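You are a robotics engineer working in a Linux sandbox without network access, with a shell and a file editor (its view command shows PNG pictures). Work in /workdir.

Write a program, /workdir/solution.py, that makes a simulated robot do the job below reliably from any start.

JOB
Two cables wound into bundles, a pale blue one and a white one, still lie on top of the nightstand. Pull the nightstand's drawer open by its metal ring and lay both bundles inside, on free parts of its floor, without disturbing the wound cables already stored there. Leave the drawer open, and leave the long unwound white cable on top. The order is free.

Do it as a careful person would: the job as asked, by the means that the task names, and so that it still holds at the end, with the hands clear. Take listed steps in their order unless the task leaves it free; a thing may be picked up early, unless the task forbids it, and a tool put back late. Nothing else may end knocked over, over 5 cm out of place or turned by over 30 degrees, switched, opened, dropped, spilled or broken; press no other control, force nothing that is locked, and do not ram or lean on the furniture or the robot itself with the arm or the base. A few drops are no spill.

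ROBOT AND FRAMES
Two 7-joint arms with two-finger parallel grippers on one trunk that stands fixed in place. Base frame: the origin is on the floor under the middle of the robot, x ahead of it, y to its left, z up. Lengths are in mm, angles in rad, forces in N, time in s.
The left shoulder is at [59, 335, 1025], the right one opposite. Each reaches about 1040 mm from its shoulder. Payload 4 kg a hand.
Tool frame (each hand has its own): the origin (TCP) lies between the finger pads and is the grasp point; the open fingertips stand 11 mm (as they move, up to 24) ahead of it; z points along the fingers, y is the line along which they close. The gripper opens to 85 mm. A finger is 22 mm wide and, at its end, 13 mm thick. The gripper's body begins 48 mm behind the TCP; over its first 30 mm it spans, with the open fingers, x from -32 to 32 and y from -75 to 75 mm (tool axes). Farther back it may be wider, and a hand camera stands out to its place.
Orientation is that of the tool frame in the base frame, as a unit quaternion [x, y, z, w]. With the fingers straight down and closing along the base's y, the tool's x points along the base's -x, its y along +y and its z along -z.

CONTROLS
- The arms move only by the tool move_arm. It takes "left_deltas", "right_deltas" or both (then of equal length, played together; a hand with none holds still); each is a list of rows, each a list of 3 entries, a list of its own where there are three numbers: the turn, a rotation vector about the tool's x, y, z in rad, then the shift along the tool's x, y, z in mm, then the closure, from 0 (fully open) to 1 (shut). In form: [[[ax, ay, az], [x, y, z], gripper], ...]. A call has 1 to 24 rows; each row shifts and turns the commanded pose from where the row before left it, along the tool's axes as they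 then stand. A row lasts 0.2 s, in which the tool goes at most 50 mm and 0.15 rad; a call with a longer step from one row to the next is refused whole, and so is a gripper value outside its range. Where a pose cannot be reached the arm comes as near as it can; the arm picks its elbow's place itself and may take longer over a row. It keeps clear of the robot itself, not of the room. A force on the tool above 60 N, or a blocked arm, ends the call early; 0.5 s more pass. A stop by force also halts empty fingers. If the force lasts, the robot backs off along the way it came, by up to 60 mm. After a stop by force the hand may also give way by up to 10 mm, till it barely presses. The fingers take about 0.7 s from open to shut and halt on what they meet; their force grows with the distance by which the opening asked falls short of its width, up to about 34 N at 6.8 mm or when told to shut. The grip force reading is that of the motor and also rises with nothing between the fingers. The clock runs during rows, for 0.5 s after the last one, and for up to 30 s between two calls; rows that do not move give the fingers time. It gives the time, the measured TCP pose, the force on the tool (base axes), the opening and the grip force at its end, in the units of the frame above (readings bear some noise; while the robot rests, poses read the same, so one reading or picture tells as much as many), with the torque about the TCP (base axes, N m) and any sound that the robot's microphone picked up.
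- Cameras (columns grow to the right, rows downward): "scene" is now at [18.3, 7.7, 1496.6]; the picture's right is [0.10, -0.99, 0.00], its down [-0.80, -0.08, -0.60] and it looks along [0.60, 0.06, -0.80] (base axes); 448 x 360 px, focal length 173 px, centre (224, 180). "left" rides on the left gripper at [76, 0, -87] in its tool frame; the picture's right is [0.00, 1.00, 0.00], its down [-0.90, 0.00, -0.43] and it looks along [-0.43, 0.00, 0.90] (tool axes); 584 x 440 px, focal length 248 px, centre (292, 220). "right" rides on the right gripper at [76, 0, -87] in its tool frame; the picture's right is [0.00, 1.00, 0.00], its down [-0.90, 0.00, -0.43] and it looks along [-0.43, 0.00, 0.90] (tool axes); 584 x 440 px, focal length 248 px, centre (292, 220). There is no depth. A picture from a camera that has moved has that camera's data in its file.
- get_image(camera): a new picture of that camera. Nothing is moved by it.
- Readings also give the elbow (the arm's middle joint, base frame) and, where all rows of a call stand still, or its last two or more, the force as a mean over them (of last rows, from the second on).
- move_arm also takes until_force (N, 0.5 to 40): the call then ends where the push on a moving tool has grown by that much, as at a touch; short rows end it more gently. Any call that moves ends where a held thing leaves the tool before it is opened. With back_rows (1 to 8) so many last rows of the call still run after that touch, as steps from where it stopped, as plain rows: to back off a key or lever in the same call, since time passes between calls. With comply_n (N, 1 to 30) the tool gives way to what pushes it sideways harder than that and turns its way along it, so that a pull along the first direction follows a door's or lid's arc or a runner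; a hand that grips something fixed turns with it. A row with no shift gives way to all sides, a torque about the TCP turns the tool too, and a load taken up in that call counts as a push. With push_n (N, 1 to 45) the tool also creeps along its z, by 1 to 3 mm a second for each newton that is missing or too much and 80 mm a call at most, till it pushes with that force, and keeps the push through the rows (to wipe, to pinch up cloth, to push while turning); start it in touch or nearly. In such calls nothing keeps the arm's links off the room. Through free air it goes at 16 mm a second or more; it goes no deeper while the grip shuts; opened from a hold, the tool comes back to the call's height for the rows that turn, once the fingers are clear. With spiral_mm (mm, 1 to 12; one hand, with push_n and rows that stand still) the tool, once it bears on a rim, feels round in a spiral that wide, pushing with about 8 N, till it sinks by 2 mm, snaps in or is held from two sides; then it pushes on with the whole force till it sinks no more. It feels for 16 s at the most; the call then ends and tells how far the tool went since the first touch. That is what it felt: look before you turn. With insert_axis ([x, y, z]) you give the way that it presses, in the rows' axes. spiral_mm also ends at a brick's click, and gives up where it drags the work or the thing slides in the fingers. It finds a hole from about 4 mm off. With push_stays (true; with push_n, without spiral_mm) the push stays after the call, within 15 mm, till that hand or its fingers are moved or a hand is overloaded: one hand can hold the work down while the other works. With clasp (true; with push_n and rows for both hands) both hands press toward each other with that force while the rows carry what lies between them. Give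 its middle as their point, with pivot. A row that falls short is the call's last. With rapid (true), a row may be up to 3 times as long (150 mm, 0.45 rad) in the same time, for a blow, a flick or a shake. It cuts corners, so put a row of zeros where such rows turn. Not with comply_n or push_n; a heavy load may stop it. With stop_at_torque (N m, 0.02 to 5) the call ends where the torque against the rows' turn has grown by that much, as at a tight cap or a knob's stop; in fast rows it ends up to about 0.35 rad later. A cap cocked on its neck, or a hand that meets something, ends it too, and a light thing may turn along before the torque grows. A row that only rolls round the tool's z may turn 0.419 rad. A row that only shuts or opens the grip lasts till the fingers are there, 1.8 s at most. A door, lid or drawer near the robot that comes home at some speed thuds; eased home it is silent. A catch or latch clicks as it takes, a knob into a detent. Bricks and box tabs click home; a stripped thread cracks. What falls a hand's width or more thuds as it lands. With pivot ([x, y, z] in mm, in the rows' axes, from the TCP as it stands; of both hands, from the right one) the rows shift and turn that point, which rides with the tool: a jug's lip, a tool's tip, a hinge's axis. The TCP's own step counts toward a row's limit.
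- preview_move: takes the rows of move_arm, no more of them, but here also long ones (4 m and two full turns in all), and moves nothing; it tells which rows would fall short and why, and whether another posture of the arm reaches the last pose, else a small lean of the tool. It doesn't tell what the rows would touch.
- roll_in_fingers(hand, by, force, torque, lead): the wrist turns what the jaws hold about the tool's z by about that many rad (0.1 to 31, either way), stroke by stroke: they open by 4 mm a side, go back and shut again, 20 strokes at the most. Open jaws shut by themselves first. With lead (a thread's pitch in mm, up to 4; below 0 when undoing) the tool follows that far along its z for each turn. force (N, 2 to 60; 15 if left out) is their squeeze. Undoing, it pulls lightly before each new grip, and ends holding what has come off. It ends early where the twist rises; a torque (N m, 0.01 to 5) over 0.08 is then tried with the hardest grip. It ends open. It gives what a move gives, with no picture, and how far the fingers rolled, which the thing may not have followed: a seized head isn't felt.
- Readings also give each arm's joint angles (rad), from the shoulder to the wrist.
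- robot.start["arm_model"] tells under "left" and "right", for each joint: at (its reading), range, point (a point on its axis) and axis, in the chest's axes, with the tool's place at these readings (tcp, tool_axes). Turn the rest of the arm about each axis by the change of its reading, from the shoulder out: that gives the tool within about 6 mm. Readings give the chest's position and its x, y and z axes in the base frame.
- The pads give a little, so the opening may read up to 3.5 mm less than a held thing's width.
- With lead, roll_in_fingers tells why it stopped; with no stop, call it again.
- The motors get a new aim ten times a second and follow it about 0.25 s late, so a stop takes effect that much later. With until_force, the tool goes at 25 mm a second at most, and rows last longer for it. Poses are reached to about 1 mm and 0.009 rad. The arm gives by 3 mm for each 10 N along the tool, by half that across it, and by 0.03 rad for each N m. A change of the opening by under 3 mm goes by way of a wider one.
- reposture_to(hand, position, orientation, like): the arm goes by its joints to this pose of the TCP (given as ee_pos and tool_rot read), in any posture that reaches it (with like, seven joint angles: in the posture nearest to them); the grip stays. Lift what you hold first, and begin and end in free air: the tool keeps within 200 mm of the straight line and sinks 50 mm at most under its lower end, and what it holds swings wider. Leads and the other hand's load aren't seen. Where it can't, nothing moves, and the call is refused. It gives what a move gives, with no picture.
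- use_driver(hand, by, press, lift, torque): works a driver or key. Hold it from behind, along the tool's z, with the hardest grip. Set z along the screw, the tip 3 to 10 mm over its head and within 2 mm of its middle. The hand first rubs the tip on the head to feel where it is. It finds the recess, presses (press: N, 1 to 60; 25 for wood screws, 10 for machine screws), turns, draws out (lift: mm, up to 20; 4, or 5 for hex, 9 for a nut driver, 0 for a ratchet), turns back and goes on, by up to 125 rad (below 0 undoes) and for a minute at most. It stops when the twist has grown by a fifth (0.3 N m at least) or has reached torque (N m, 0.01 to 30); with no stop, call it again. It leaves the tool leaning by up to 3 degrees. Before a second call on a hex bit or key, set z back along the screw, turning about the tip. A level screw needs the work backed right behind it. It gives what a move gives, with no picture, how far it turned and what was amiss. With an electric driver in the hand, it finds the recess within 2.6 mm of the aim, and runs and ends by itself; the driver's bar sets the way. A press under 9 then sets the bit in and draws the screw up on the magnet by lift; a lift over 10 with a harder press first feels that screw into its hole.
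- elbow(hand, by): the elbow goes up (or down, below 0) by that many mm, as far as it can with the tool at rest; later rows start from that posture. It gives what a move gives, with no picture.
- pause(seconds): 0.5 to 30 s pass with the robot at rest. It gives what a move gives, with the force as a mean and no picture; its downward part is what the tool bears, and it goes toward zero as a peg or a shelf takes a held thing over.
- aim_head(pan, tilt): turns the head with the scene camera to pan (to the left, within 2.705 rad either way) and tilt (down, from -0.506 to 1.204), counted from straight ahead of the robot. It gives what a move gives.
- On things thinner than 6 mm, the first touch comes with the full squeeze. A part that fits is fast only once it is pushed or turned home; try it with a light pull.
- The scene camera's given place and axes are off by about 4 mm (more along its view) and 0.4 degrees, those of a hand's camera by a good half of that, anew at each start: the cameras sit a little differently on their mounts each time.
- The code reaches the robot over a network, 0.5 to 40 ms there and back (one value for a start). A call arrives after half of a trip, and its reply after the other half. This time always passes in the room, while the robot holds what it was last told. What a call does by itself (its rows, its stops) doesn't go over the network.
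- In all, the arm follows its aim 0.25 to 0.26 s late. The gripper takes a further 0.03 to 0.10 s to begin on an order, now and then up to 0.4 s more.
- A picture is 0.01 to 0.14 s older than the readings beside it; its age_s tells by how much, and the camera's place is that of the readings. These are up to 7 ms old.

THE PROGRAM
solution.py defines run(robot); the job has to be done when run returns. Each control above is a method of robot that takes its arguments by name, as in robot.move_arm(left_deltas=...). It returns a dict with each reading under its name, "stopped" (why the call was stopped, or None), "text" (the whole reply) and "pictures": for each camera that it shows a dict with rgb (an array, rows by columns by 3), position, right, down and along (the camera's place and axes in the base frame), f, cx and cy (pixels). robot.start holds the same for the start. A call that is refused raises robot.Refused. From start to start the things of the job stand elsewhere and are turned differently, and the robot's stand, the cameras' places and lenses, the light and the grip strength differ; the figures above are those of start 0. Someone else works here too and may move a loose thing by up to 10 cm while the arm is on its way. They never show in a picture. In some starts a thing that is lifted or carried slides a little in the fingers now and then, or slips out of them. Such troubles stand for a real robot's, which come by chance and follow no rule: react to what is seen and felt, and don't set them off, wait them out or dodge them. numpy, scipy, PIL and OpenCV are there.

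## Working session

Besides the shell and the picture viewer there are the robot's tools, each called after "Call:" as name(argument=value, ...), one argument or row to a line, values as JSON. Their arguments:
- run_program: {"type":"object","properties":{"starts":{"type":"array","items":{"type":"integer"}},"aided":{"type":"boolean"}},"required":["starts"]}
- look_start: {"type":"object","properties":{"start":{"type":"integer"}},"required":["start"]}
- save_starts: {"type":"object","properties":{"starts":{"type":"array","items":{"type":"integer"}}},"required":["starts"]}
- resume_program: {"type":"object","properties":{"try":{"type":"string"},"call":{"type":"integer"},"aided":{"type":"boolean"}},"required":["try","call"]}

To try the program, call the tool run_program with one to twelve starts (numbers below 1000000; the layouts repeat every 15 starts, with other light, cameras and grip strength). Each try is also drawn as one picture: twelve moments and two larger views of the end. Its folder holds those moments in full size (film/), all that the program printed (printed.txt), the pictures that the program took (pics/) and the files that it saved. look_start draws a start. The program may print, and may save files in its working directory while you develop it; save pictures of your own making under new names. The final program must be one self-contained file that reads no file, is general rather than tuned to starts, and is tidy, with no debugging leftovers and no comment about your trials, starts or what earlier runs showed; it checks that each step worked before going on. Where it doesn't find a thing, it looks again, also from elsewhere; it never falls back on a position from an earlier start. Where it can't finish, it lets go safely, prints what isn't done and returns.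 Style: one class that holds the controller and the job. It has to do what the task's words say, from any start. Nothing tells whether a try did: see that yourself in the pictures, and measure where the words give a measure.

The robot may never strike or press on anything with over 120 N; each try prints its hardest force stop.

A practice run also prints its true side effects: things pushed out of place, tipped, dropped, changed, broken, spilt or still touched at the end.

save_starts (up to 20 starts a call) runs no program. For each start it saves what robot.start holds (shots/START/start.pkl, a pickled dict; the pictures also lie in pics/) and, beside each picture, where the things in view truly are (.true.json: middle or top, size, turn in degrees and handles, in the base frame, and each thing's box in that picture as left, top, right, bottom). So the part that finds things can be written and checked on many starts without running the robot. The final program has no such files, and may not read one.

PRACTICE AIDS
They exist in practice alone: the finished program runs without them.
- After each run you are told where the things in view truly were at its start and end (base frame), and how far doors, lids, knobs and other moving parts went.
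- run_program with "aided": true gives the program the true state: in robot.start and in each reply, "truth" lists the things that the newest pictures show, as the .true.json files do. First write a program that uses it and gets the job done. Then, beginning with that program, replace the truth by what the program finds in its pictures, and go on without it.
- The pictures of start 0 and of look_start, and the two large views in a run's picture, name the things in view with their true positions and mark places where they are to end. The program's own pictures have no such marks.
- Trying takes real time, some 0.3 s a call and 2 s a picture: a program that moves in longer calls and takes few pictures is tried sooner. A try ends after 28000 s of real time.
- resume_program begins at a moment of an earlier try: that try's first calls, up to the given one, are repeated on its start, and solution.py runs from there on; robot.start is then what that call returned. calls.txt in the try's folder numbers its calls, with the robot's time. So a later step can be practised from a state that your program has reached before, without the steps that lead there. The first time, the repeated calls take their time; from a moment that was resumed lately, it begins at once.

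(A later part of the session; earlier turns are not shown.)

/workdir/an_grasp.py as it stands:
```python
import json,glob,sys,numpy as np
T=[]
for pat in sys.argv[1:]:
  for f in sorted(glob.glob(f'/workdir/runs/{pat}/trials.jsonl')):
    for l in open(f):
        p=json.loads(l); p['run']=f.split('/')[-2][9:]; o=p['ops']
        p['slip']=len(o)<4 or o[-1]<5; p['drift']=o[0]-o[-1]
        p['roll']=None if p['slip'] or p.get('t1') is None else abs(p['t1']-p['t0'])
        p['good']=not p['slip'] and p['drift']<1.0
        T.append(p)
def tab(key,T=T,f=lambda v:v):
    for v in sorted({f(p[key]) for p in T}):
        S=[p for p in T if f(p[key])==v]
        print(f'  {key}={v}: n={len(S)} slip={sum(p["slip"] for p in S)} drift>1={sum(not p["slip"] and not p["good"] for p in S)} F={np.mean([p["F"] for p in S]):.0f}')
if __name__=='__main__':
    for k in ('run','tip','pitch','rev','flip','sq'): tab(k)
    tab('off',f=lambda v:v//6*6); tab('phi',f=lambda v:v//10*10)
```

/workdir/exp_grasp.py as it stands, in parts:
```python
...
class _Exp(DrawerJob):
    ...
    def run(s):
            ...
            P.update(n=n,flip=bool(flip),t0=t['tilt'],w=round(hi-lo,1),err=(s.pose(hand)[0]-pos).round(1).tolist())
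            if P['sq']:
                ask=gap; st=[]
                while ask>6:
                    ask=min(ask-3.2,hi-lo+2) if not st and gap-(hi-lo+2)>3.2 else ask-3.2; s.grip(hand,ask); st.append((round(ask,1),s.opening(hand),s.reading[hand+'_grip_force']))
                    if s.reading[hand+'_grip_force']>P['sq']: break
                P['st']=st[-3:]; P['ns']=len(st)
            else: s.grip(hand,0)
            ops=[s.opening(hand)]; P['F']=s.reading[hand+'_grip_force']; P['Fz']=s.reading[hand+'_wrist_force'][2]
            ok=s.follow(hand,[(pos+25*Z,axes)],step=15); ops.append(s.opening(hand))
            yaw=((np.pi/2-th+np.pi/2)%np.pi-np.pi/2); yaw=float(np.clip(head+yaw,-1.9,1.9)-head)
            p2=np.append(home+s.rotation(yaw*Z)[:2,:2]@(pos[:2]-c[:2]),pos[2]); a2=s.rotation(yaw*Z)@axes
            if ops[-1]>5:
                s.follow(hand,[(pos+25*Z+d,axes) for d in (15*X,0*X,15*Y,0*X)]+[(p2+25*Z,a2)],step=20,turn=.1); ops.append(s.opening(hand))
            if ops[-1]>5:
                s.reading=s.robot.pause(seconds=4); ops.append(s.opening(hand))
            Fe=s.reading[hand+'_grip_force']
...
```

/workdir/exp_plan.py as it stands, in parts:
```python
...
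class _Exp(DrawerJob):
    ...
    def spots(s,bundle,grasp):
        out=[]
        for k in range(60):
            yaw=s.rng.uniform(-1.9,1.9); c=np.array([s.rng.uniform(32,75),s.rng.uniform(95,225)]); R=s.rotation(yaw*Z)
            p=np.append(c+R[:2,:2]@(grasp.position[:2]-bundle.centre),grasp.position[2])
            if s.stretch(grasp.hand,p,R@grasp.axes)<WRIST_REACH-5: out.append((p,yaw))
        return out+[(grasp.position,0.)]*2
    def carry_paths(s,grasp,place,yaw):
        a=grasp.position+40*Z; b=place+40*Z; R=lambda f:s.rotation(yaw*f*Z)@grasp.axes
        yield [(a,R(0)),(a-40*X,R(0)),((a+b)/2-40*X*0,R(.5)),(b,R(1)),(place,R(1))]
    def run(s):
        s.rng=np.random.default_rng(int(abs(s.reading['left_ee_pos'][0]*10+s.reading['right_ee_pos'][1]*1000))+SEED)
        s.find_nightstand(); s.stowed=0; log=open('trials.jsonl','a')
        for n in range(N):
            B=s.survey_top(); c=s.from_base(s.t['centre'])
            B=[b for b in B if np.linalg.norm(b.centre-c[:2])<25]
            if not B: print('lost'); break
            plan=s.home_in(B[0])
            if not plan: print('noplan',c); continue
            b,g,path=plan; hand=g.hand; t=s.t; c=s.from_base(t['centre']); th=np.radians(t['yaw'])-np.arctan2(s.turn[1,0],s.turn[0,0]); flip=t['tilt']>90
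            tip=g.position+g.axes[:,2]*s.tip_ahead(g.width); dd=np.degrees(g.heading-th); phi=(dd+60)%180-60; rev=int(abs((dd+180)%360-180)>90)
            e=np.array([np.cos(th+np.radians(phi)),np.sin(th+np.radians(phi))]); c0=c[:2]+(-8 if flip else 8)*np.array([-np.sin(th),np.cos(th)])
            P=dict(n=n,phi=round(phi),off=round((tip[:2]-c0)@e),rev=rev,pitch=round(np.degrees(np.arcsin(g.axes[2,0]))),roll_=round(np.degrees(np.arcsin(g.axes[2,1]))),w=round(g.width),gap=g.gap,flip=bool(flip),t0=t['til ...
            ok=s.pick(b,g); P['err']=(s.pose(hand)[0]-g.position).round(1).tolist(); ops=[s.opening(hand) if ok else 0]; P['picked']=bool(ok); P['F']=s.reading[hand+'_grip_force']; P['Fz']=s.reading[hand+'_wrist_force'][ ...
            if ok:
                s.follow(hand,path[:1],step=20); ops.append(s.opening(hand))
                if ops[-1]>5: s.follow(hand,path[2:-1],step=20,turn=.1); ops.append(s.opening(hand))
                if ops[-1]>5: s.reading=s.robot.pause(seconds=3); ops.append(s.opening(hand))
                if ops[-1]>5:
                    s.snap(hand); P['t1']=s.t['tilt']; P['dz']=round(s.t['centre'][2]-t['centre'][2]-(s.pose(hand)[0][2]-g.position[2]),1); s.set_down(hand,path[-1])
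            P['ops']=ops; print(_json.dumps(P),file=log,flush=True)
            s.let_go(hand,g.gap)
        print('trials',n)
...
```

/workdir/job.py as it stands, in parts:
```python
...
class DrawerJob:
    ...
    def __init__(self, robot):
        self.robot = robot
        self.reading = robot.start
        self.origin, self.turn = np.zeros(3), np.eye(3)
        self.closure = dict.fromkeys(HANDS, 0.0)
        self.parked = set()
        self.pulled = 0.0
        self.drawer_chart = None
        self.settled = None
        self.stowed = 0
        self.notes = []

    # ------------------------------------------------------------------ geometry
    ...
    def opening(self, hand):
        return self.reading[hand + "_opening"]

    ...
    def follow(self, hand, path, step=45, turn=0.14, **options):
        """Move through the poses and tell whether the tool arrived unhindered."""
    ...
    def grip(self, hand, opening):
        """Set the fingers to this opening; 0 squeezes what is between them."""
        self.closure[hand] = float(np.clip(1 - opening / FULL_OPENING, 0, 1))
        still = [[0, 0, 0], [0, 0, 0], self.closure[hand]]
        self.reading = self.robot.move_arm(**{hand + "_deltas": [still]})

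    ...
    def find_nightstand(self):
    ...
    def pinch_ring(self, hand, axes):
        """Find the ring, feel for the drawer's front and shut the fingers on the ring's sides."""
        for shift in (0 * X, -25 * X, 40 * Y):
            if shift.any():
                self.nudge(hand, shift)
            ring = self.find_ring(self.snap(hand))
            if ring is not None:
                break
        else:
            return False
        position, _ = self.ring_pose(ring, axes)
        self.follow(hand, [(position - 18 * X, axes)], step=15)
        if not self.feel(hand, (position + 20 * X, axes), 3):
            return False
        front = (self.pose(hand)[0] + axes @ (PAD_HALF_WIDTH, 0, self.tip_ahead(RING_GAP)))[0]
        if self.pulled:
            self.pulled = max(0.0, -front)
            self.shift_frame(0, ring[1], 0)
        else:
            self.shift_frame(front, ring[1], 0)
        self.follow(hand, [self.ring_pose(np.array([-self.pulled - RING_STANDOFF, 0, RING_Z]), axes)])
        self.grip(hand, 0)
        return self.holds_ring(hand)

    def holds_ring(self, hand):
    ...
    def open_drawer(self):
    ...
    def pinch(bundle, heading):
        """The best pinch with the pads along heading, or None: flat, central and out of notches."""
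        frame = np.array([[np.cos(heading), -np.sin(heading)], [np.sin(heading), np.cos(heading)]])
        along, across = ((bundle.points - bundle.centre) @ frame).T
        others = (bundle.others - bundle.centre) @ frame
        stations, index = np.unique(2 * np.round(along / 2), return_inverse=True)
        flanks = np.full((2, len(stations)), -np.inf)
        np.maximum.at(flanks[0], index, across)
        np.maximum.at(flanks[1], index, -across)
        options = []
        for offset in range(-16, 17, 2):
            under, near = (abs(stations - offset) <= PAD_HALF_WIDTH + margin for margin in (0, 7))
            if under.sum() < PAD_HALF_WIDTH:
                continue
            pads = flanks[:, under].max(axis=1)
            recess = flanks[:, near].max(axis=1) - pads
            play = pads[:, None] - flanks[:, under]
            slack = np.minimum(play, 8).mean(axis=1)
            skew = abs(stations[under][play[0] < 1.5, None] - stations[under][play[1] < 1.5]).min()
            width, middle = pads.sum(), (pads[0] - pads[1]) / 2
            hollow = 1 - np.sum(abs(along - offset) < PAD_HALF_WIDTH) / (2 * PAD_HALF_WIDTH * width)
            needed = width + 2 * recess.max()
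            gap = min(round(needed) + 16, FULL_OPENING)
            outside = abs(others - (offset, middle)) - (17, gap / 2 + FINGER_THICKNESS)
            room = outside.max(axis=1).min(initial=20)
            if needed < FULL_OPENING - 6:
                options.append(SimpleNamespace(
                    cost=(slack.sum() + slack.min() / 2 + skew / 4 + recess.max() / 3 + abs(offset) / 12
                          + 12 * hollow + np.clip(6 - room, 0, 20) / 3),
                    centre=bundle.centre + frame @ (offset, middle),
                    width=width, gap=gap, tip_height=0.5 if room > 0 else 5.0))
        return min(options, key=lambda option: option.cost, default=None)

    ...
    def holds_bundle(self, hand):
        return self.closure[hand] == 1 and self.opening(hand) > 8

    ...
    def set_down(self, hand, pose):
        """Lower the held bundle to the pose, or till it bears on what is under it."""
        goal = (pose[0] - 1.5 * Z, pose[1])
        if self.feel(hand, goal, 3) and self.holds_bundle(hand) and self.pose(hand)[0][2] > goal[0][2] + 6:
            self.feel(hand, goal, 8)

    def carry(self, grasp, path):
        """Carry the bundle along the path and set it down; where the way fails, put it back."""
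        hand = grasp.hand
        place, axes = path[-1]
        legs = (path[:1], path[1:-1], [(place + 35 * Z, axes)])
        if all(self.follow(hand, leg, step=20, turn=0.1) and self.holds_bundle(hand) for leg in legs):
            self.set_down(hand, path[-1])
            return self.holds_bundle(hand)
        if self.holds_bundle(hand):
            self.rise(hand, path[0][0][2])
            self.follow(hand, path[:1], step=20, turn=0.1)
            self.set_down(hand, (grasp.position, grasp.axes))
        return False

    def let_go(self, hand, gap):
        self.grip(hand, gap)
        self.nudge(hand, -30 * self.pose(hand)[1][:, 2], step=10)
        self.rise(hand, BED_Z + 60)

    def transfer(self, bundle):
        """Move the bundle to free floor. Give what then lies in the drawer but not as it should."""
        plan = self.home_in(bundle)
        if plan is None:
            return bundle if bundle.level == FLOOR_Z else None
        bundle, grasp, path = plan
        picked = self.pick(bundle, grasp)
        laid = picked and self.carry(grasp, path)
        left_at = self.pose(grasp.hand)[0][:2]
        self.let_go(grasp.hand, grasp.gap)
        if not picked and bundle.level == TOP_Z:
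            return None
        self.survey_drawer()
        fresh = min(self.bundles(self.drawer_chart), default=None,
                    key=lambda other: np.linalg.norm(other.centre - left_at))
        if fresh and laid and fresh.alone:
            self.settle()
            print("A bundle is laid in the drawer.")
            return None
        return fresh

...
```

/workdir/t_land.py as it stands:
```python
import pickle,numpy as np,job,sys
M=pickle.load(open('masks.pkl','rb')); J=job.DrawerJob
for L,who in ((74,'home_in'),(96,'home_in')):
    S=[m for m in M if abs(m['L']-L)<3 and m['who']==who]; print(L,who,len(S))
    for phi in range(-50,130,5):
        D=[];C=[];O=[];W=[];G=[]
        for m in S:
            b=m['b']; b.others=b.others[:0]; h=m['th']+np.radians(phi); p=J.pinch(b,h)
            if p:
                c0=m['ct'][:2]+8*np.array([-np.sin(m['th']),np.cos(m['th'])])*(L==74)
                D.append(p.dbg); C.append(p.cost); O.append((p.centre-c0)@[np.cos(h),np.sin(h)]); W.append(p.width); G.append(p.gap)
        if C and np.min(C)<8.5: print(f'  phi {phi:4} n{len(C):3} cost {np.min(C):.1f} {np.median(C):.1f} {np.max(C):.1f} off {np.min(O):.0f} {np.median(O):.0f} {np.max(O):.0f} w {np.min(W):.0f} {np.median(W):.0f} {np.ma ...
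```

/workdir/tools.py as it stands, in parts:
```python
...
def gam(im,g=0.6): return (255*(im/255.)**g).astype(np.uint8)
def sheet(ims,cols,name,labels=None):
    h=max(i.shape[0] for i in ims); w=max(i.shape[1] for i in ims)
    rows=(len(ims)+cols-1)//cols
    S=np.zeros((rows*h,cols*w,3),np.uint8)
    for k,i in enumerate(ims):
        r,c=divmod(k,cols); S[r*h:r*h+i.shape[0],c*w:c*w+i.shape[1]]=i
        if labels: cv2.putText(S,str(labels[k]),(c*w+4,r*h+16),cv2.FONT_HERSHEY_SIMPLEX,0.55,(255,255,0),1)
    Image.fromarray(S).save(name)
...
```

```bash
cd /workdir && cat > an4.py <<'E'
from an_grasp import *
print(len(T),'picked',sum(p['picked'] for p in T),'slip',sum(p['slip'] and p['picked'] for p in T),'drift',sum(not p['slip'] and p['drift']>2.5 for p in T))
for fam,f in (('plug',lambda p:p['phi']<35),('long',lambda p:p['phi']>=35)):
    S=[p for p in T if f(p)]; print(fam,len(S),'phi',sorted(p['phi'] for p in S),'\n pitch',sorted(p['pitch'] for p in S))
    for p in S:
        if not p['good'] or (p['roll'] or 0)>12: print('  ',p['run'],p['n'],'phi',p['phi'],'off',p['off'],'pit',p['pitch'],'rl',p['roll_'],'rev',p['rev'],'w',p['w'],'err',p['err'],'F',p['F'],'Fz',p['Fz'],p['ops'],p.get('t1'),p.get('dz'),'FLIP'*p['flip'],p['cost'])
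E
python an4.py '017*'; tail -3 runs/017_start22/trials.jsonl; ls runs/017_start22/pics | tail -5
```

```text
108 picked 104 slip 4 drift 2
plug 53 phi [-28, -27, -27, -26, -24, -24, -23, -23, -22, -22, -22, -21, -21, -21, -20, -20, -20, -19, -19, -19, -19, -19, -19, -18, -18, -18, -17, -17, -16, -16, -16, -16, -15, -15, -15, -15, -15, -14, -14, -14, -13, -12, -12, -12, -12, -12, -11, -11, -11, -9, -9, -9, 6] 
 pitch [0, 0, 0, 0, 0, 0, 0, 0, 0, 0, 0, 0, 0, 0, 6, 6, 6, 6, 6, 6, 6, 6, 6, 6, 6, 12, 12, 12, 12, 12, 12, 12, 12, 12, 18, 18, 18, 18, 18, 18, 18, 18, 24, 24, 24, 24, 24, 24, 24, 24, 24, 24, 24]
   102 9 phi -12 off 24 pit 24 rl 0 rev 0 w 47 err [6.0, -1.9, 13.0] F 35.9 Fz 12.6 [29.1, 29.1, 29.1, 29.1] 27 -10.2  6.6
   102 10 phi -14 off 23 pit 24 rl 0 rev 0 w 47 err [0.1, -0.6, 0.8] F 35.6 Fz 1.7 [46.0, 0.0] None None  7.5
   102 14 phi -17 off 24 pit 24 rl 0 rev 0 w 47 err [1.4, -1.2, 2.3] F 35.4 Fz 2.9 [46.4, 0.0] None None  6.7
   103 5 phi -24 off 22 pit 6 rl 0 rev 0 w 47 err [0.9, -0.4, 0.1] F 43.0 Fz 1.1 [46.1, 46.1, 45.0, 45.0] 19 -1.0  6.2
   103 6 phi -18 off 22 pit 0 rl 0 rev 0 w 46 err [1.4, 0.1, 2.0] F 43.3 Fz 0.4 [46.8, 46.8, 45.7, 45.7] 15 -2.1  3.9
   22 7 phi -11 off 21 pit 12 rl 0 rev 0 w 48 err [-0.7, -2.7, 2.1] F 43.1 Fz 2.6 [46.7, 0.0] None None  5.1
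long 55 phi [45, 55, 60, 61, 61, 62, 62, 62, 62, 64, 68, 77, 80, 80, 80, 82, 82, 82, 82, 82, 82, 82, 82, 82, 83, 83, 83, 83, 83, 83, 84, 84, 84, 84, 85, 85, 85, 85, 86, 86, 86, 86, 86, 86, 86, 87, 87, 87, 87, 88, 90, 93, 93, 97, 100] 
 pitch [0, 0, 0, 0, 0, 0, 0, 0, 0, 0, 0, 0, 0, 0, 0, 0, 0, 0, 0, 0, 0, 0, 0, 6, 6, 6, 6, 6, 6, 6, 6, 12, 12, 12, 12, 12, 12, 12, 12, 18, 18, 18, 18, 18, 18, 18, 18, 18, 18, 18, 24, 24, 30, 30, 30]
   102 3 phi 82 off -2 pit 18 rl 0 rev 1 w 69 err [1.6, -1.0, 3.6] F 35.2 Fz 4.2 [65.2, 64.0, 64.0, 64.0] 11 -4.2  6.1
   103 2 phi 85 off -1 pit 0 rl 0 rev 0 w 71 err [-0.9, 0.7, 0.5] F 42.5 Fz 2.5 [70.5, 70.5, 69.0, 69.0] 9 0.1  4.2
   103 10 phi 82 off 0 pit 6 rl 0 rev 1 w 69 err [4.2, -0.3, 6.1] F 43.5 Fz 6.3 [65.1, 62.5, 62.5, 62.5] 18 -9.7  6.2
   105 0 phi 83 off 0 pit 30 rl 0 rev 0 w 71 err [-0.1, 0.6, 0.7] F 32.1 Fz 0.3 [69.2, 69.2, 67.6, 67.6] 16 -3.4  7.1
   105 7 phi 83 off 2 pit 18 rl 0 rev 0 w 72 err [0.1, 0.8, 0.8] F 33.1 Fz 2.3 [70.4, 70.4, 68.1, 67.5] 12 -0.0  6.6
   106 5 phi 93 off 0 pit 0 rl -4 rev 0 w 53 err [-0.2, 0.4, 11.6] F 0.3 Fz 2.2 [0] None None  6.1
   106 6 phi 97 off 4 pit 0 rl -4 rev 0 w 55 err [-0.0, 0.0, 12.3] F 0.1 Fz 1.6 [0] None None  4.6
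   13 0 phi 100 off -1 pit 0 rl 0 rev 0 w 60 err [-1.2, 0.4, 8.7] F 0.7 Fz 3.0 [0] None None  3.8
   13 8 phi 90 off 0 pit 0 rl 0 rev 1 w 57 err [0.8, -1.3, 9.5] F 0.8 Fz 1.7 [0] None None  5.2
   22 6 phi 45 off -4 pit 0 rl -4 rev 0 w 65 err [7.2, -0.4, 16.0] F 44.2 Fz 16.1 [27.1, 0.1] None None  7.5
{"n": 5, "phi": 87, "off": 0, "rev": 0, "pitch": 12, "roll_": 0, "w": 72, "gap": 85, "flip": false, "t0": 10, "hand": "left", "cost": 5.9, "tip": 0, "sq": 0, "err": [1.6, -0.9, 0.6], "picked": true, "F": 43.1, "Fz": 1.8, "t1": 9, "dz": -0.9, "ops": [70.8, 70.8, 70.8, 70.8]}
{"n": 6, "phi": 45, "off": -4, "rev": 0, "pitch": 0, "roll_": -4, "w": 65, "gap": 83, "flip": false, "t0": 10, "hand": "left", "cost": 7.5, "tip": 0, "sq": 0, "err": [7.2, -0.4, 16.0], "picked": true, "F": 44.2, "Fz": 16.1, "ops": [27.1, 0.1]}
{"n": 7, "phi": -11, "off": 21, "rev": 0, "pitch": 12, "roll_": 0, "w": 48, "gap": 65, "flip": false, "t0": 10, "hand": "left", "cost": 5.1, "tip": 0, "sq": 0, "err": [-0.7, -2.7, 2.1], "picked": true, "F": 43.1, "Fz": 2.6, "ops": [46.7, 0.0]}
188_left.png
195_left.json
195_left.png
204_left.json
204_left.png
```

```bash
cd /workdir && sed -n 304,340p job.py; ls runs/017_start13/pics | head -20; head -c 1500 runs/017_start13/calls.txt; ls runs/017_start106/pics | sed -n 1,70p | grep png | tr '\n' ' '
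```

```text
        x, y = np.meshgrid(CHART_X, CHART_Y, indexing="ij")
        grid = np.dstack([x, y, np.full(x.shape, level + BUNDLE_MID_Z)])
        usable = view.clear
        if level == TOP_Z:
            bounds = (x > -12) & (x < TOP_DEPTH + 15) & (abs(y) < TOP_HALF_WIDTH + 5)
        else:
            front = PANEL - self.pulled
            bounds = (x > front) & (x < 70) & (abs(y) < FLOOR_HALF_WIDTH)
            mouth = product((front + 4, -4), (-FLOOR_HALF_WIDTH, FLOOR_HALF_WIDTH), (RIM_Z, TOP_Z))
            mouth = np.array(list(mouth))
            usable = usable & self.outline(view, mouth[::2]) & self.outline(view, mouth[1::2] * (1, 2, 1))
        seen = self.sample(view, usable, grid) > 0.9
        pale = self.sample(view, view.pale, grid) > 0.5
        backdrop = self.opened(~self.opened(~pale & seen, 2), 40) if level == TOP_Z else ~seen
        cables = pale & seen & bounds & (self.distance_to(backdrop) > 1.5)
        return SimpleNamespace(level=level, seen=seen, bounds=bounds, cables=self.opened(cables, 1.2))

    @staticmethod
    def distance_to(mask):
        return cv2.distanceTransform((~mask).astype(np.uint8), cv2.DIST_L2, 5)

    @classmethod
    def opened(cls, mask, radius):
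        """The parts of the mask that hold a disc of this radius."""
        return cls.distance_to(cls.distance_to(~mask) > radius) <= radius

    @staticmethod
    def points_of(mask):
        return np.argwhere(mask) + (CHART_X[0], CHART_Y[0])

    @staticmethod
    def cells(points):
        """The index into a chart for these (x, y) points."""
        index = np.round(points - np.array([CHART_X[0], CHART_Y[0]])).astype(int)
        return tuple(np.moveaxis(np.clip(index, 0, (len(CHART_X) - 1, len(CHART_Y) - 1)), -1, 0))

    def bundles(self, chart):
000_left.json
000_left.png
000_right.json
000_right.png
000_scene.json
000_scene.png
007_left.json
007_left.png
011_left.json
011_left.png
015_left.json
015_left.png
028_left.json
028_left.png
031_left.json
031_left.png
039_left.json
039_left.png
045_left.json
045_left.png
1 7.3 s reposture_to
2 14.6 s reposture_to
3 15.3 s preview_move
4 18.6 s move_arm
5 18.6 s get_image
6 19.2 s preview_move
7 20.4 s move_arm
8 20.5 s get_image
9 21.9 s preview_move
10 25.7 s move_arm
11 25.7 s get_image
12 27.2 s preview_move
13 28.1 s move_arm
14 29.2 s move_arm
15 30.7 s move_arm
16 33.4 s move_arm
17 34.1 s move_arm
18 36.0 s move_arm
19 37.1 s move_arm
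20 37.1 s preview_move
21 40.1 s move_arm
22 40.1 s get_image
23 41.6 s preview_move
24 44.6 s move_arm
25 44.7 s get_image
26 46.1 s preview_move
27 47.1 s move_arm
28 48.0 s move_arm
29 49.2 s move_arm
30 52.7 s move_arm
31 52.7 s get_image
32 54.9 s move_arm
33 55.9 s move_arm
34 59.6 s move_arm
35 63.2 s pause
36 63.2 s get_image
37 66.3 s move_arm
38 67.3 s move_arm
39 68.4 s move_arm
40 69.4 s move_arm
41 69.4 s preview_move
42 72.3 s move_arm
43 72.3 s get_image
44 73.5 s preview_move
45 76.6 s move_arm
46 76.7 s get_image
47 78.0 s preview_move
48 79.8 s move_arm
49 80.7 s move_arm
50 82.0 s move_arm
51 84.7 s move_arm
52 84.7 s get_image
53 86.4 s move_arm
54 87.4 s move_arm
55 89.2 s move_arm
56 92.7 s pause
57 92.8 s get_image
58 96.1 s move_arm
59 97.0 s move_arm
60 98.4 s move_arm
61 99.3 s move_arm
62 99.4 s preview_move
63 101.7 s move_arm
64 101.7 s get_image
65 103.2 s preview_move
66 105.7 s move_arm
67 105.8 s get_image
68 106.8 s preview_move
69 107.8 s move_arm
70 109.3 s move_arm
71 110.4 s move_arm
72 113.2 s move_arm
73 113.2 s get_image
74 114.9 s move_arm
75 115.8 s move_arm
76 1000_left.png 000_right.png 000_scene.png 008_left.png 011_left.png 015_left.png 022_left.png 029_left.png 037_left.png 041_left.png 044_left.png 052_left.png 058_left.png 067_left.png 070_left.png 077_left.png 084_left.png 092_left.png 096_left.png 099_left.png 106_left.png 112_left.png 120_left.png 124_left.png 130_left.png 136_left.png 144_left.png 148_left.png 160_left.png 163_left.png 176_left.png 179_left.png 185_left.png 191_left.png 199_left.png 
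```

```bash
cd /workdir && python - <<'E'
from tools import *
F=['017_start13/pics/011_left.png','017_start13/pics/015_left.png','017_start106/pics/130_left.png','017_start106/pics/148_left.png','017_start22/pics/188_left.png','017_start22/pics/204_left.png']
import os
print(sorted(os.listdir('runs/017_start22/pics'))[-24:])
sheet([cv2.resize(gam(np.array(Image.open('runs/'+f).convert('RGB')),.75),None,fx=.75,fy=.75,interpolation=cv2.INTER_AREA) for f in F],3,'v/a.png',F)
E
```

```text
['134_left.json', '134_left.png', '142_left.json', '142_left.png', '146_left.json', '146_left.png', '152_left.json', '152_left.png', '158_left.json', '158_left.png', '166_left.json', '166_left.png', '169_left.json', '169_left.png', '176_left.json', '176_left.png', '185_left.json', '185_left.png', '188_left.json', '188_left.png', '195_left.json', '195_left.png', '204_left.json', '204_left.png']
```

View /workdir/v/a.png

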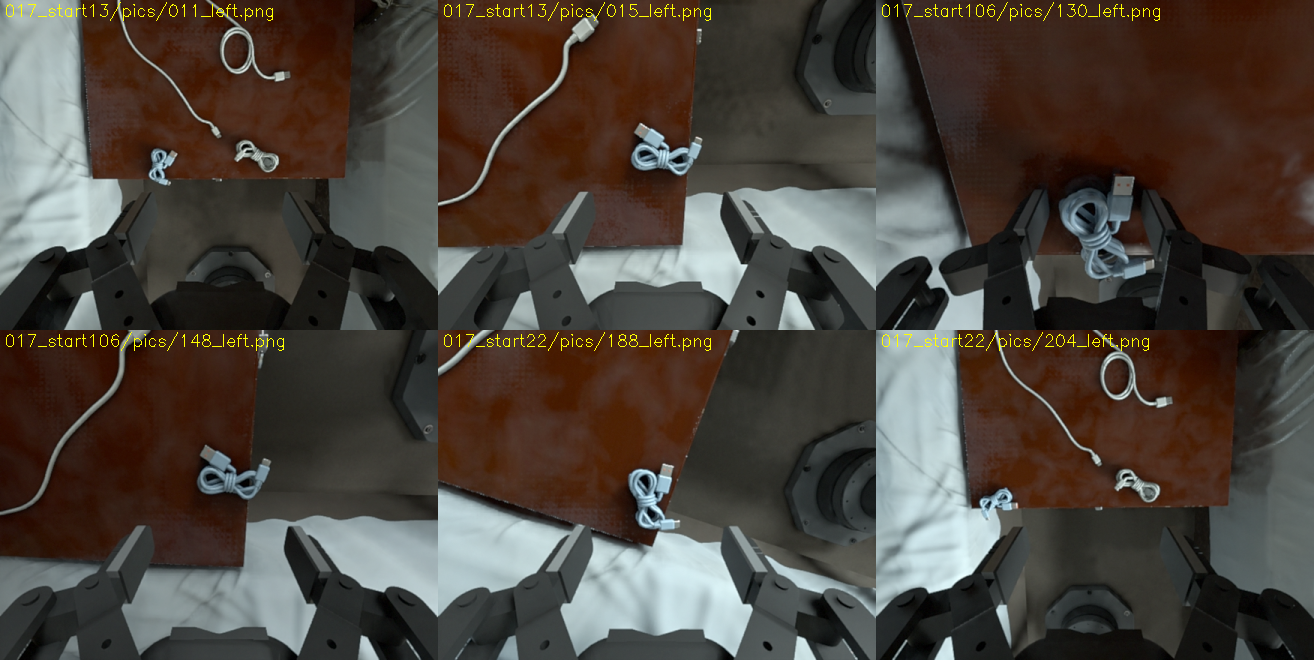

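```bash
cd /workdir && python - <<'E'
s=open('job.py').read()
s=s.replace('''            skew = abs(stations[under][play[0] < 1.5, None] - stations[under][play[1] < 1.5]).min()
''','''            first, second = (stations[under][side < 1.5] for side in play)
            skew, lever = abs(first[:, None] - second).min(), max(abs(first.mean()), abs(second.mean()))
''')
s=s.replace("recess.max() / 3 + abs(offset) / 12","recess.max() / 3 + lever / 5")
s=s.replace("12 * hollow + np.clip(6 - room, 0, 20) / 3),","12 * hollow + np.clip(6 - room, 0, 20) / 3), dbg=(slack.min(),slack.max(),skew,recess.max(),lever,hollow),")
open('job.py','w').write(s)
E
sed -i 's/<8.5/<11/' t_land.py; python t_land.py
```

```text
74 home_in 21
  phi  -45 n 19 cost 9.6 11.0 20.7 off 4 20 24 w 45 47 79 gap 64 [ 1.86  3.43  0.    0.   15.    0.14]
  phi  -40 n 21 cost 8.0 9.4 11.2 off 16 18 22 w 45 47 49 gap 63 [ 1.77  2.55  0.    0.   16.    0.09]
  phi  -35 n 21 cost 7.5 8.5 10.2 off 15 18 21 w 46 47 49 gap 63 [ 1.67  2.2   0.    0.   16.    0.07]
  phi  -30 n 21 cost 6.7 8.4 9.8 off 17 20 23 w 46 47 48 gap 63 [ 1.19  2.21  0.    0.   17.    0.06]
  phi  -25 n 21 cost 6.6 7.6 9.2 off 17 19 22 w 46 47 48 gap 63 [ 0.92  1.94  0.    0.   18.    0.05]
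  phi  -20 n 21 cost 6.5 7.8 9.2 off 17 19 22 w 46 47 48 gap 63 [ 0.98  1.88  0.    0.   19.    0.05]
  phi  -15 n 21 cost 7.2 8.4 10.2 off 16 19 22 w 46 47 48 gap 63 [ 1.17  1.78  0.    0.   20.    0.05]
  phi  -10 n 21 cost 7.9 8.6 10.3 off 16 18 21 w 46 47 48 gap 65 [ 1.32  1.63  0.    0.99 21.    0.05]
  phi   -5 n 21 cost 7.7 9.6 10.6 off 15 18 21 w 45 47 48 gap 66 [ 1.36  2.01  0.    1.55 21.    0.06]
  phi    0 n 21 cost 8.3 10.7 11.6 off 11 16 19 w 45 48 49 gap 67 [ 1.34  2.81  0.    1.97 21.    0.08]
  phi    5 n 21 cost 9.4 11.0 12.3 off 7 14 19 w 45 48 51 gap 68 [ 1.12  3.6   0.    2.98 18.67  0.1 ]
  phi   10 n 21 cost 9.6 10.7 12.8 off 8 16 20 w 46 50 52 gap 67 [ 0.67  3.79  0.    0.42 22.    0.1 ]
  phi   15 n 21 cost 10.0 10.9 13.9 off -14 16 19 w 35 51 53 gap 72 [ 0.58  3.74  0.    2.58 20.    0.1 ]
  phi   45 n 21 cost 9.7 12.5 15.2 off -6 -2 2 w 71 74 77 gap 85 [2.9  4.01 2.   0.   6.   0.18]
  phi   50 n 21 cost 7.4 9.5 11.2 off -8 -5 -2 w 72 75 78 gap 85 [1.98 3.61 0.   0.   6.   0.15]
  phi   55 n 21 cost 6.2 7.5 8.9 off -8 -5 -2 w 72 75 78 gap 85 [1.21 3.17 0.   0.   5.   0.13]
  phi   60 n 21 cost 5.3 7.0 7.9 off -8 -5 -2 w 72 75 77 gap 85 [1.07 3.16 0.   0.   5.   0.11]
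  phi   65 n 21 cost 6.2 7.4 8.1 off -11 -7 -2 w 72 75 77 gap 85 [0.94 2.98 0.   0.   7.   0.12]
  phi   70 n 21 cost 7.8 8.6 9.7 off -13 -9 -3 w 72 75 77 gap 85 [ 0.96  3.44  0.    0.   10.    0.13]
  phi   75 n 21 cost 8.0 9.1 10.4 off -14 -0 6 w 67 71 76 gap 85 [1.42 3.4  0.   2.98 9.   0.1 ]
  phi   80 n 21 cost 5.9 7.2 9.6 off -8 -2 4 w 67 70 74 gap 85 [1.27 2.07 0.   3.06 7.   0.05]
  phi   85 n 21 cost 5.0 6.4 9.4 off -7 2 6 w 69 70 74 gap 85 [1.21 2.02 0.   1.33 8.   0.04]
  phi   90 n 20 cost 4.4 8.0 9.8 off -5 3 6 w 70 73 75 gap 85 [1.48 2.43 0.   1.91 7.5  0.06]
  phi   95 n 19 cost 5.8 8.9 10.6 off -5 1 5 w 73 75 78 gap 85 [1.59 2.92 2.   1.64 6.   0.07]
  phi  100 n 13 cost 7.7 9.6 14.6 off -7 -1 9 w 74 77 79 gap 85 [1.74 3.99 2.   0.84 6.   0.1 ]
  phi  105 n  4 cost 7.8 9.5 18.6 off -6 -2 14 w 73 78 79 gap 85 [1.98 3.06 0.   0.24 7.5  0.17]
96 home_in 19
  phi   -5 n 19 cost 7.0 8.4 12.6 off -3 -0 5 w 27 28 30 gap 56 [0.71 2.53 0.   5.8  8.   0.1 ]
  phi    0 n 19 cost 3.4 4.3 7.1 off -5 -2 2 w 25 26 28 gap 52 [0.49 1.01 0.   4.53 2.   0.03]
  phi    5 n 19 cost 5.4 6.8 9.8 off -4 -1 3 w 26 27 29 gap 55 [0.96 1.59 0.   5.64 6.   0.07]
```

```bash
cd /workdir && python - <<'E'
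s=open('job.py').read()
s=s.replace(" dbg=(slack.min(),slack.max(),skew,recess.max(),lever,hollow),","")
s=s.replace('''    @staticmethod
    def pinch(bundle, heading):''','''    def pinch(self, bundle, heading):''')
s=s.replace('''        np.maximum.at(flanks[1], index, -across)
        options = []
''','''        np.maximum.at(flanks[1], index, -across)
        failures = sum(np.linalg.norm(centre - bundle.centre) < 60 and abs(np.sin(tried - heading)) < 0.4
                       for centre, tried in self.failed_pinches)
        options = []
''')
s=s.replace("+ 12 * hollow + np.clip(6 - room, 0, 20) / 3),","+ 12 * hollow + np.clip(6 - room, 0, 20) / 3 + 2 * failures),")
s=s.replace('''        self.stowed = 0
        self.notes''','''        self.stowed = 0
        self.failed_pinches = []
        self.notes''')
s=s.replace('''            self.grip(hand, 0)
        return self.holds_bundle(hand)
''','''            self.grip(hand, 0)
        return self.holds_bundle(hand) and self.opening(hand) > grasp.width - 14
''')
s=s.replace('''        legs = (path[:1], path[1:-1], [(place + 35 * Z, axes)])
        if all(self.follow(hand, leg, step=20, turn=0.1) and self.holds_bundle(hand) for leg in legs):
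            self.set_down(hand, path[-1])
            return self.holds_bundle(hand)
''','''        width = self.opening(hand)
        firm = self.follow(hand, path[:1], step=20) and self.opening(hand) > width - 5
        if firm and all(self.follow(hand, leg, step=20, turn=0.1) and self.holds_bundle(hand)
                        for leg in (path[1:-1], [(place + 35 * Z, axes)])):
            self.set_down(hand, path[-1])
            return self.holds_bundle(hand)
''')
s=s.replace('''        self.let_go(grasp.hand, grasp.gap)
        if not picked and''','''        self.let_go(grasp.hand, grasp.gap)
        if not laid:
            self.failed_pinches.append((bundle.centre, grasp.heading))
        if not picked and''')
open('job.py','w').write(s)
s=open('exp_plan.py').read()
s=s.replace("s.find_nightstand(); s.stowed=0","s.find_nightstand(); s.open_drawer(); s.settled=s.drawer_chart.cables; s.stowed=0")
s=s.replace("s.rng.uniform(32,75)","s.rng.uniform(40,80)").replace("SEED=0","SEED=1").replace("N=20","N=24")
s=s.replace("ops=[s.opening(hand) if ok else 0]","ops=[s.opening(hand)]").replace("(a-40*X,R(0)),((a+b)/2-40*X*0,R(.5))","(a,R(0)),((a+b)/2,R(.5))")
open('exp_plan.py','w').write(s)
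E
cat job.py exp_plan.py > solution.py
```

```text
(no output)
```

Call:
run_program(
  starts=[103,102,22,105,107,27],
  aided=true,
)

```text
start 103: the program ran to its end; ended at 768 s after 551 calls; force stops 0; side effects: none; picture: runs/018_start103/film.png
truly, at the start (base frame, mm): nightstand drawer middle [850.0, 51.0, 419.0], slid to 0.0 (shut 0.0, open 300.0); wound cable middle [697.0, 169.0, 529.0], turned -10.0 degrees; wound cable middle [714.0, -28.0, 534.0], turned -123.0 degrees; nightstand drawer ring middle [658.0, 51.0, 435.0], turned to 0.0 degrees (shut 0.0, open 100.0); handset middle [514.0, -527.0, 606.0], turned -90.0 degrees
truly, at the end (base frame, mm): nightstand drawer middle [565.0, 51.0, 419.0], slid to 285.2 (shut 0.0, open 300.0); wound cable middle [720.0, 157.0, 529.0], turned -105.0 degrees; nightstand drawer top [545.0, 51.0, 390.0], turned -90.0 degrees; wound cable middle [714.0, -28.0, 534.0], turned -123.0 degrees; small plug middle [768.0, 54.0, 523.0], turned 123.0 degrees; charging cable middle [950.0, 80.0, 523.0]; wound cable middle [606.0, 40.0, 400.0], turned -90.0 degrees; handset middle [514.0, -527.0, 606.0], turned -90.0 degrees; wound cable middle [586.0, -72.0, 399.0], turned -90.0 degrees; star key middle [473.0, -584.0, 585.0], slid to -0.0 (shut 0.0, open 2.0); seven key middle [497.0, -584.0, 585.0], slid to -0.0 (shut 0.0, open 2.0); four key middle [521.0, -584.0, 585.0], slid to -0.0 (shut 0.0, open 2.0); telephone middle [515.0, -575.0, 571.0], turned -90.0 degrees; one key middle [545.0, -584.0, 585.0], slid to -0.0 (shut 0.0, open 2.0); zero key middle [473.0, -606.0, 585.0], slid to -0.0 (shut 0.0, open 2.0); eight key middle [497.0, -606.0, 585.0], slid to -0.0 (shut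 0.0, open 2.0)
truly, parts that move: nightstand drawer slides from 0 (shut) to 300 (open) mm: 0 at the start, 0 to 285.2 on the way, 285.2 at the end; nightstand drawer ring turns from 0 (shut) to 100 (open) degrees: 0 at the start, 0 to 56 on the way, 0.3 at the end; room light switch turns from -4 (shut) to 4 (open) degrees: 4.5 at the start, 4.5 to 4.5 on the way, 4.5 at the end; hall light switch turns from -4 (shut) to 4 (open) degrees: 4.5 at the start, 4.5 to 4.5 on the way, 4.5 at the end; please clean switch turns from -4 (shut) to 4 (open) degrees: -4.5 at the start, -4.5 to -4.5 on the way, -4.5 at the end; do not disturb switch turns from -4 (shut) to 4 (open) degrees: -4.5 at the start, -4.5 to -4.5 on the way, -4.5 at the end; star key slides from 0 (shut) to 2 (open) mm: -0 at the start, -0 to -0 on the way, -0 at the end; seven key slides from 0 (shut) to 2 (open) mm: -0 at the start, -0 to -0 on the way, -0 at the end
The drawer is open by 288 mm.
trials 23

start 102: the program ran to its end; ended at 858 s after 610 calls; force stops 0; side effects: none; picture: runs/018_start102/film.png
truly, at the start (base frame, mm): nightstand drawer middle [950.0, -49.0, 419.0], slid to 0.0 (shut 0.0, open 300.0); wound cable middle [805.0, 157.0, 529.0], turned -174.0 degrees; wound cable middle [815.0, -126.0, 534.0], turned -136.0 degrees
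truly, at the end (base frame, mm): nightstand drawer middle [666.0, -49.0, 419.0], slid to 283.3 (shut 0.0, open 300.0); wound cable middle [818.0, 115.0, 529.0], turned -151.0 degrees; nightstand drawer top [647.0, -49.0, 390.0], turned -90.0 degrees; wound cable middle [815.0, -126.0, 534.0], turned -136.0 degrees; small plug middle [868.0, -46.0, 523.0], turned 123.0 degrees; wound cable middle [708.0, -60.0, 400.0], turned -90.0 degrees; charging cable middle [1050.0, -20.0, 523.0]; wound cable middle [688.0, -172.0, 399.0], turned -90.0 degrees; handset middle [614.0, -627.0, 606.0], turned -90.0 degrees; nightstand drawer ring middle [475.0, -49.0, 435.0], turned to 0.2 degrees (shut 0.0, open 100.0); wound cable middle [705.0, -253.0, 403.0], turned -89.0 degrees; wound cable middle [606.0, -215.0, 401.0], turned -90.0 degrees; wound cable middle [537.0, -166.0, 401.0], turned -90.0 degrees; star key middle [573.0, -684.0, 585.0], slid to -0.0 (shut 0.0, open 2.0); handset cord middle [372.0, -683.0, 559.0]; do not disturb switch middle [1191.0, 73.0, 788.0], turned to -4.5 degrees (shut -4.0, open 4.0)
truly, parts that move: nightstand drawer slides from 0 (shut) to 300 (open) mm: 0 at the start, 0 to 283.3 on the way, 283.3 at the end; nightstand drawer ring turns from 0 (shut) to 100 (open) degrees: 0 at the start, 0 to 56.3 on the way, 0.2 at the end; room light switch turns from -4 (shut) to 4 (open) degrees: 4.5 at the start, 4.5 to 4.5 on the way, 4.5 at the end; hall light switch turns from -4 (shut) to 4 (open) degrees: 4.5 at the start, 4.5 to 4.5 on the way, 4.5 at the end; please clean switch turns from -4 (shut) to 4 (open) degrees: -4.5 at the start, -4.5 to -4.5 on the way, -4.5 at the end; do not disturb switch turns from -4 (shut) to 4 (open) degrees: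 -4.5 at the start, -4.5 to -4.5 on the way, -4.5 at the end; star key slides from 0 (shut) to 2 (open) mm: -0 at the start, -0 to -0 on the way, -0 at the end
The drawer is open by 287 mm.
trials 23

start 22: the program ran to its end; ended at 767 s after 554 calls; force stops 0; side effects: none; picture: runs/018_start22/film.png
truly, at the start (base frame, mm): nightstand drawer middle [900.0, -50.0, 419.0], slid to 0.0 (shut 0.0, open 300.0); wound cable middle [740.0, 14.0, 529.0], turned -97.0 degrees; wound cable middle [761.0, -126.0, 534.0], turned -124.0 degrees
truly, at the end (base frame, mm): nightstand drawer middle [620.0, -50.0, 419.0], slid to 280.1 (shut 0.0, open 300.0); wound cable middle [771.0, 152.0, 529.0], turned -111.0 degrees; nightstand drawer top [600.0, -50.0, 390.0], turned -90.0 degrees; wound cable middle [761.0, -126.0, 534.0], turned -124.0 degrees; charging cable middle [1000.0, -21.0, 523.0]; wound cable middle [661.0, -60.0, 400.0], turned -90.0 degrees; handset middle [564.0, -627.0, 606.0], turned -90.0 degrees; wound cable middle [641.0, -172.0, 399.0], turned -90.0 degrees; do not disturb switch middle [1141.0, 72.0, 788.0], turned to -4.5 degrees (shut -4.0, open 4.0); star key middle [523.0, -684.0, 585.0], slid to -0.0 (shut 0.0, open 2.0); please clean switch middle [1141.0, 42.0, 788.0], turned to -4.5 degrees (shut -4.0, open 4.0); seven key middle [547.0, -684.0, 585.0], slid to -0.0 (shut 0.0, open 2.0); four key middle [571.0, -684.0, 585.0], slid to -0.0 (shut 0.0, open 2.0); telephone middle [565.0, -675.0, 571.0], turned -90.0 degrees; nightstand drawer ring middle [428.0, -50.0, 435.0], turned to 0.4 degrees (shut 0.0, open 100.0); zero key middle [523.0, -706.0, 585.0], slid to -0.0 (shut 0.0, open 2.0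)
truly, parts that move: nightstand drawer slides from 0 (shut) to 300 (open) mm: 0 at the start, 0 to 280.1 on the way, 280.1 at the end; nightstand drawer ring turns from 0 (shut) to 100 (open) degrees: 0 at the start, 0 to 55.1 on the way, 0.4 at the end; room light switch turns from -4 (shut) to 4 (open) degrees: 4.5 at the start, 4.5 to 4.5 on the way, 4.5 at the end; hall light switch turns from -4 (shut) to 4 (open) degrees: 4.5 at the start, 4.5 to 4.5 on the way, 4.5 at the end; wall bed lamp switch turns from -4 (shut) to 4 (open) degrees: -4.5 at the start, -4.5 to -4.5 on the way, -4.5 at the end; window bed lamp switch turns from -4 (shut) to 4 (open) degrees: -4.5 at the start, -4.5 to -4.5 on the way, -4.5 at the end; night light switch turns from -4 (shut) to 4 (open) degrees: -4.5 at the start, -4.5 to -4.5 on the way, -4.5 at the end; please clean switch turns from -4 (shut) to 4 (open) degrees: -4.5 at the start, -4.5 to -4.5 on the way, -4.5 at the end
The drawer is open by 284 mm.
trials 23

start 105: the program ran to its end; ended at 740 s after 543 calls; force stops 0; side effects: none; picture: runs/018_start105/film.png
truly, at the start (base frame, mm): nightstand drawer middle [950.0, 50.0, 419.0], slid to 0.0 (shut 0.0, open 300.0); wound cable middle [833.0, 158.0, 529.0], turned -129.0 degrees; wound cable middle [853.0, -48.0, 534.0], turned 176.0 degrees; handset middle [614.0, -527.0, 606.0], turned -90.0 degrees; telephone middle [615.0, -575.0, 571.0], turned -90.0 degrees
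truly, at the end (base frame, mm): nightstand drawer middle [666.0, 50.0, 419.0], slid to 284.2 (shut 0.0, open 300.0); wound cable middle [819.0, 258.0, 529.0], turned 41.0 degrees; nightstand drawer top [646.0, 50.0, 390.0], turned -90.0 degrees; wound cable middle [853.0, -48.0, 534.0], turned 176.0 degrees; charging cable middle [1050.0, 79.0, 523.0]; handset middle [614.0, -527.0, 606.0], turned -90.0 degrees; wound cable middle [707.0, 40.0, 400.0], turned -90.0 degrees; star key middle [573.0, -584.0, 585.0], slid to -0.0 (shut 0.0, open 2.0); handset cord middle [372.0, -583.0, 559.0]; seven key middle [597.0, -584.0, 585.0], slid to -0.0 (shut 0.0, open 2.0); zero key middle [573.0, -606.0, 585.0], slid to -0.0 (shut 0.0, open 2.0); four key middle [621.0, -584.0, 585.0], slid to -0.0 (shut 0.0, open 2.0); eight key middle [597.0, -606.0, 585.0], slid to -0.0 (shut 0.0, open 2.0); telephone middle [615.0, -575.0, 571.0], turned -90.0 degrees; hash key middle [573.0, -628.0, 585.0], slid to -0.0 (shut 0.0, open 2.0); one key middle [645.0, -584.0, 585.0], slid to -0.0 (shut 0.0, open 2.0)
truly, parts that move: nightstand drawer slides from 0 (shut) to 300 (open) mm: 0 at the start, 0 to 284.2 on the way, 284.2 at the end; nightstand drawer ring turns from 0 (shut) to 100 (open) degrees: 0 at the start, 0 to 58.1 on the way, -0 at the end; room light switch turns from -4 (shut) to 4 (open) degrees: 4.5 at the start, 4.5 to 4.5 on the way, 4.5 at the end; hall light switch turns from -4 (shut) to 4 (open) degrees: 4.5 at the start, 4.5 to 4.5 on the way, 4.5 at the end; wall bed lamp switch turns from -4 (shut) to 4 (open) degrees: -4.5 at the start, -4.5 to -4.5 on the way, -4.5 at the end; please clean switch turns from -4 (shut) to 4 (open) degrees: -4.5 at the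 start, -4.5 to -4.5 on the way, -4.5 at the end; night light switch turns from -4 (shut) to 4 (open) degrees: -4.5 at the start, -4.5 to -4.5 on the way, -4.5 at the end; do not disturb switch turns from -4 (shut) to 4 (open) degrees: -4.5 at the start, -4.5 to -4.5 on the way, -4.5 at the end
The drawer is open by 286 mm.
trials 23

start 107: the program ran to its end; ended at 738 s after 548 calls; force stops 0; side effects: none; picture: runs/018_start107/film.png
truly, at the start (base frame, mm): nightstand drawer middle [900.0, 0.0, 419.0], slid to 0.0 (shut 0.0, open 300.0); wound cable middle [775.0, 217.0, 529.0], turned 53.0 degrees; wound cable middle [766.0, -91.0, 534.0], turned -67.0 degrees; nightstand drawer ring middle [708.0, 0.0, 435.0], turned to 0.0 degrees (shut 0.0, open 100.0); small plug middle [818.0, 3.0, 523.0], turned 123.0 degrees
truly, at the end (base frame, mm): nightstand drawer middle [618.0, 0.0, 419.0], slid to 282.1 (shut 0.0, open 300.0); wound cable middle [759.0, 186.0, 529.0], turned -69.0 degrees; nightstand drawer top [598.0, 0.0, 390.0], turned -90.0 degrees; wound cable middle [766.0, -91.0, 534.0], turned -67.0 degrees; small plug middle [818.0, 3.0, 523.0], turned 123.0 degrees; charging cable middle [1000.0, 29.0, 523.0]; wound cable middle [659.0, -10.0, 400.0], turned -90.0 degrees; handset middle [564.0, -577.0, 606.0], turned -90.0 degrees; star key middle [523.0, -634.0, 585.0], slid to -0.0 (shut 0.0, open 2.0); seven key middle [547.0, -634.0, 585.0], slid to -0.0 (shut 0.0, open 2.0); wound cable middle [639.0, -122.0, 399.0], turned -90.0 degrees; four key middle [571.0, -634.0, 585.0], slid to -0.0 (shut 0.0, open 2.0); telephone middle [565.0, -625.0, 571.0], turned -90.0 degrees; zero key middle [523.0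, -656.0, 585.0], slid to -0.0 (shut 0.0, open 2.0); one key middle [595.0, -634.0, 585.0], slid to -0.0 (shut 0.0, open 2.0); eight key middle [547.0, -656.0, 585.0], slid to -0.0 (shut 0.0, open 2.0)
truly, parts that move: nightstand drawer slides from 0 (shut) to 300 (open) mm: 0 at the start, 0 to 282.1 on the way, 282.1 at the end; nightstand drawer ring turns from 0 (shut) to 100 (open) degrees: 0 at the start, 0 to 58.9 on the way, -0 at the end; room light switch turns from -4 (shut) to 4 (open) degrees: 4.5 at the start, 4.5 to 4.5 on the way, 4.5 at the end; hall light switch turns from -4 (shut) to 4 (open) degrees: 4.5 at the start, 4.5 to 4.5 on the way, 4.5 at the end; please clean switch turns from -4 (shut) to 4 (open) degrees: -4.5 at the start, -4.5 to -4.5 on the way, -4.5 at the end; night light switch turns from -4 (shut) to 4 (open) degrees: -4.5 at the start, -4.5 to -4.5 on the way, -4.5 at the end; do not disturb switch turns from -4 (shut) to 4 (open) degrees: -4.5 at the start, -4.5 to -4.5 on the way, -4.5 at the end; star key slides from 0 (shut) to 2 (open) mm: -0 at the start, -0 to -0 on the way, -0 at the end
The drawer is open by 286 mm.
trials 23

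start 27: the program ran to its end; ended at 812 s after 570 calls; force stops 0; side effects: none; picture: runs/018_start27/film.png
truly, at the start (base frame, mm): nightstand drawer middle [950.0, -49.0, 419.0], slid to 0.0 (shut 0.0, open 300.0); wound cable middle [805.0, 157.0, 529.0], turned -174.0 degrees; wound cable middle [815.0, -126.0, 534.0], turned -136.0 degrees; handset middle [614.0, -627.0, 606.0], turned -90.0 degrees; small plug middle [868.0, -46.0, 523.0], turned 123.0 degrees
truly, at the end (base frame, mm): nightstand drawer middle [665.0, -49.0, 419.0], slid to 284.3 (shut 0.0, open 300.0); wound cable middle [823.0, 176.0, 529.0], turned 112.0 degrees; nightstand drawer top [646.0, -49.0, 390.0], turned -90.0 degrees; wound cable middle [815.0, -126.0, 534.0], turned -136.0 degrees; wound cable middle [707.0, -60.0, 400.0], turned -90.0 degrees; charging cable middle [1050.0, -20.0, 523.0]; handset middle [614.0, -627.0, 606.0], turned -90.0 degrees; wound cable middle [687.0, -172.0, 399.0], turned -90.0 degrees; nightstand drawer ring middle [474.0, -49.0, 435.0], turned to -0.0 degrees (shut 0.0, open 100.0); star key middle [573.0, -684.0, 585.0], slid to -0.0 (shut 0.0, open 2.0); handset cord middle [372.0, -683.0, 559.0]; seven key middle [597.0, -684.0, 585.0], slid to -0.0 (shut 0.0, open 2.0); do not disturb switch middle [1191.0, 73.0, 788.0], turned to -4.5 degrees (shut -4.0, open 4.0); please clean switch middle [1191.0, 42.0, 788.0], turned to -4.5 degrees (shut -4.0, open 4.0)
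truly, parts that move: nightstand drawer slides from 0 (shut) to 300 (open) mm: 0 at the start, 0 to 284.3 on the way, 284.3 at the end; nightstand drawer ring turns from 0 (shut) to 100 (open) degrees: 0 at the start, 0 to 52.7 on the way, -0 at the end; room light switch turns from -4 (shut) to 4 (open) degrees: 4.5 at the start, 4.5 to 4.5 on the way, 4.5 at the end; hall light switch turns from -4 (shut) to 4 (open) degrees: 4.5 at the start, 4.5 to 4.5 on the way, 4.5 at the end; please clean switch turns from -4 (shut) to 4 (open) degrees: -4.5 at the start, -4.5 to -4.5 on the way, -4.5 at the end; do not disturb switch turns from -4 (shut) to 4 (open) degrees: -4.5 at the start, -4.5 to -4.5 on the way, -4.5 at the end; star key slides from 0 (shut) to 2 (open) mm: -0 at the start, -0 to -0 on the way, -0 at the end; seven key slides from 0 (shut) to 2 (open) mm: -0 at the start, -0 to -0 on the way, -0 at the end
The drawer is open by 287 mm.
trials 23
```

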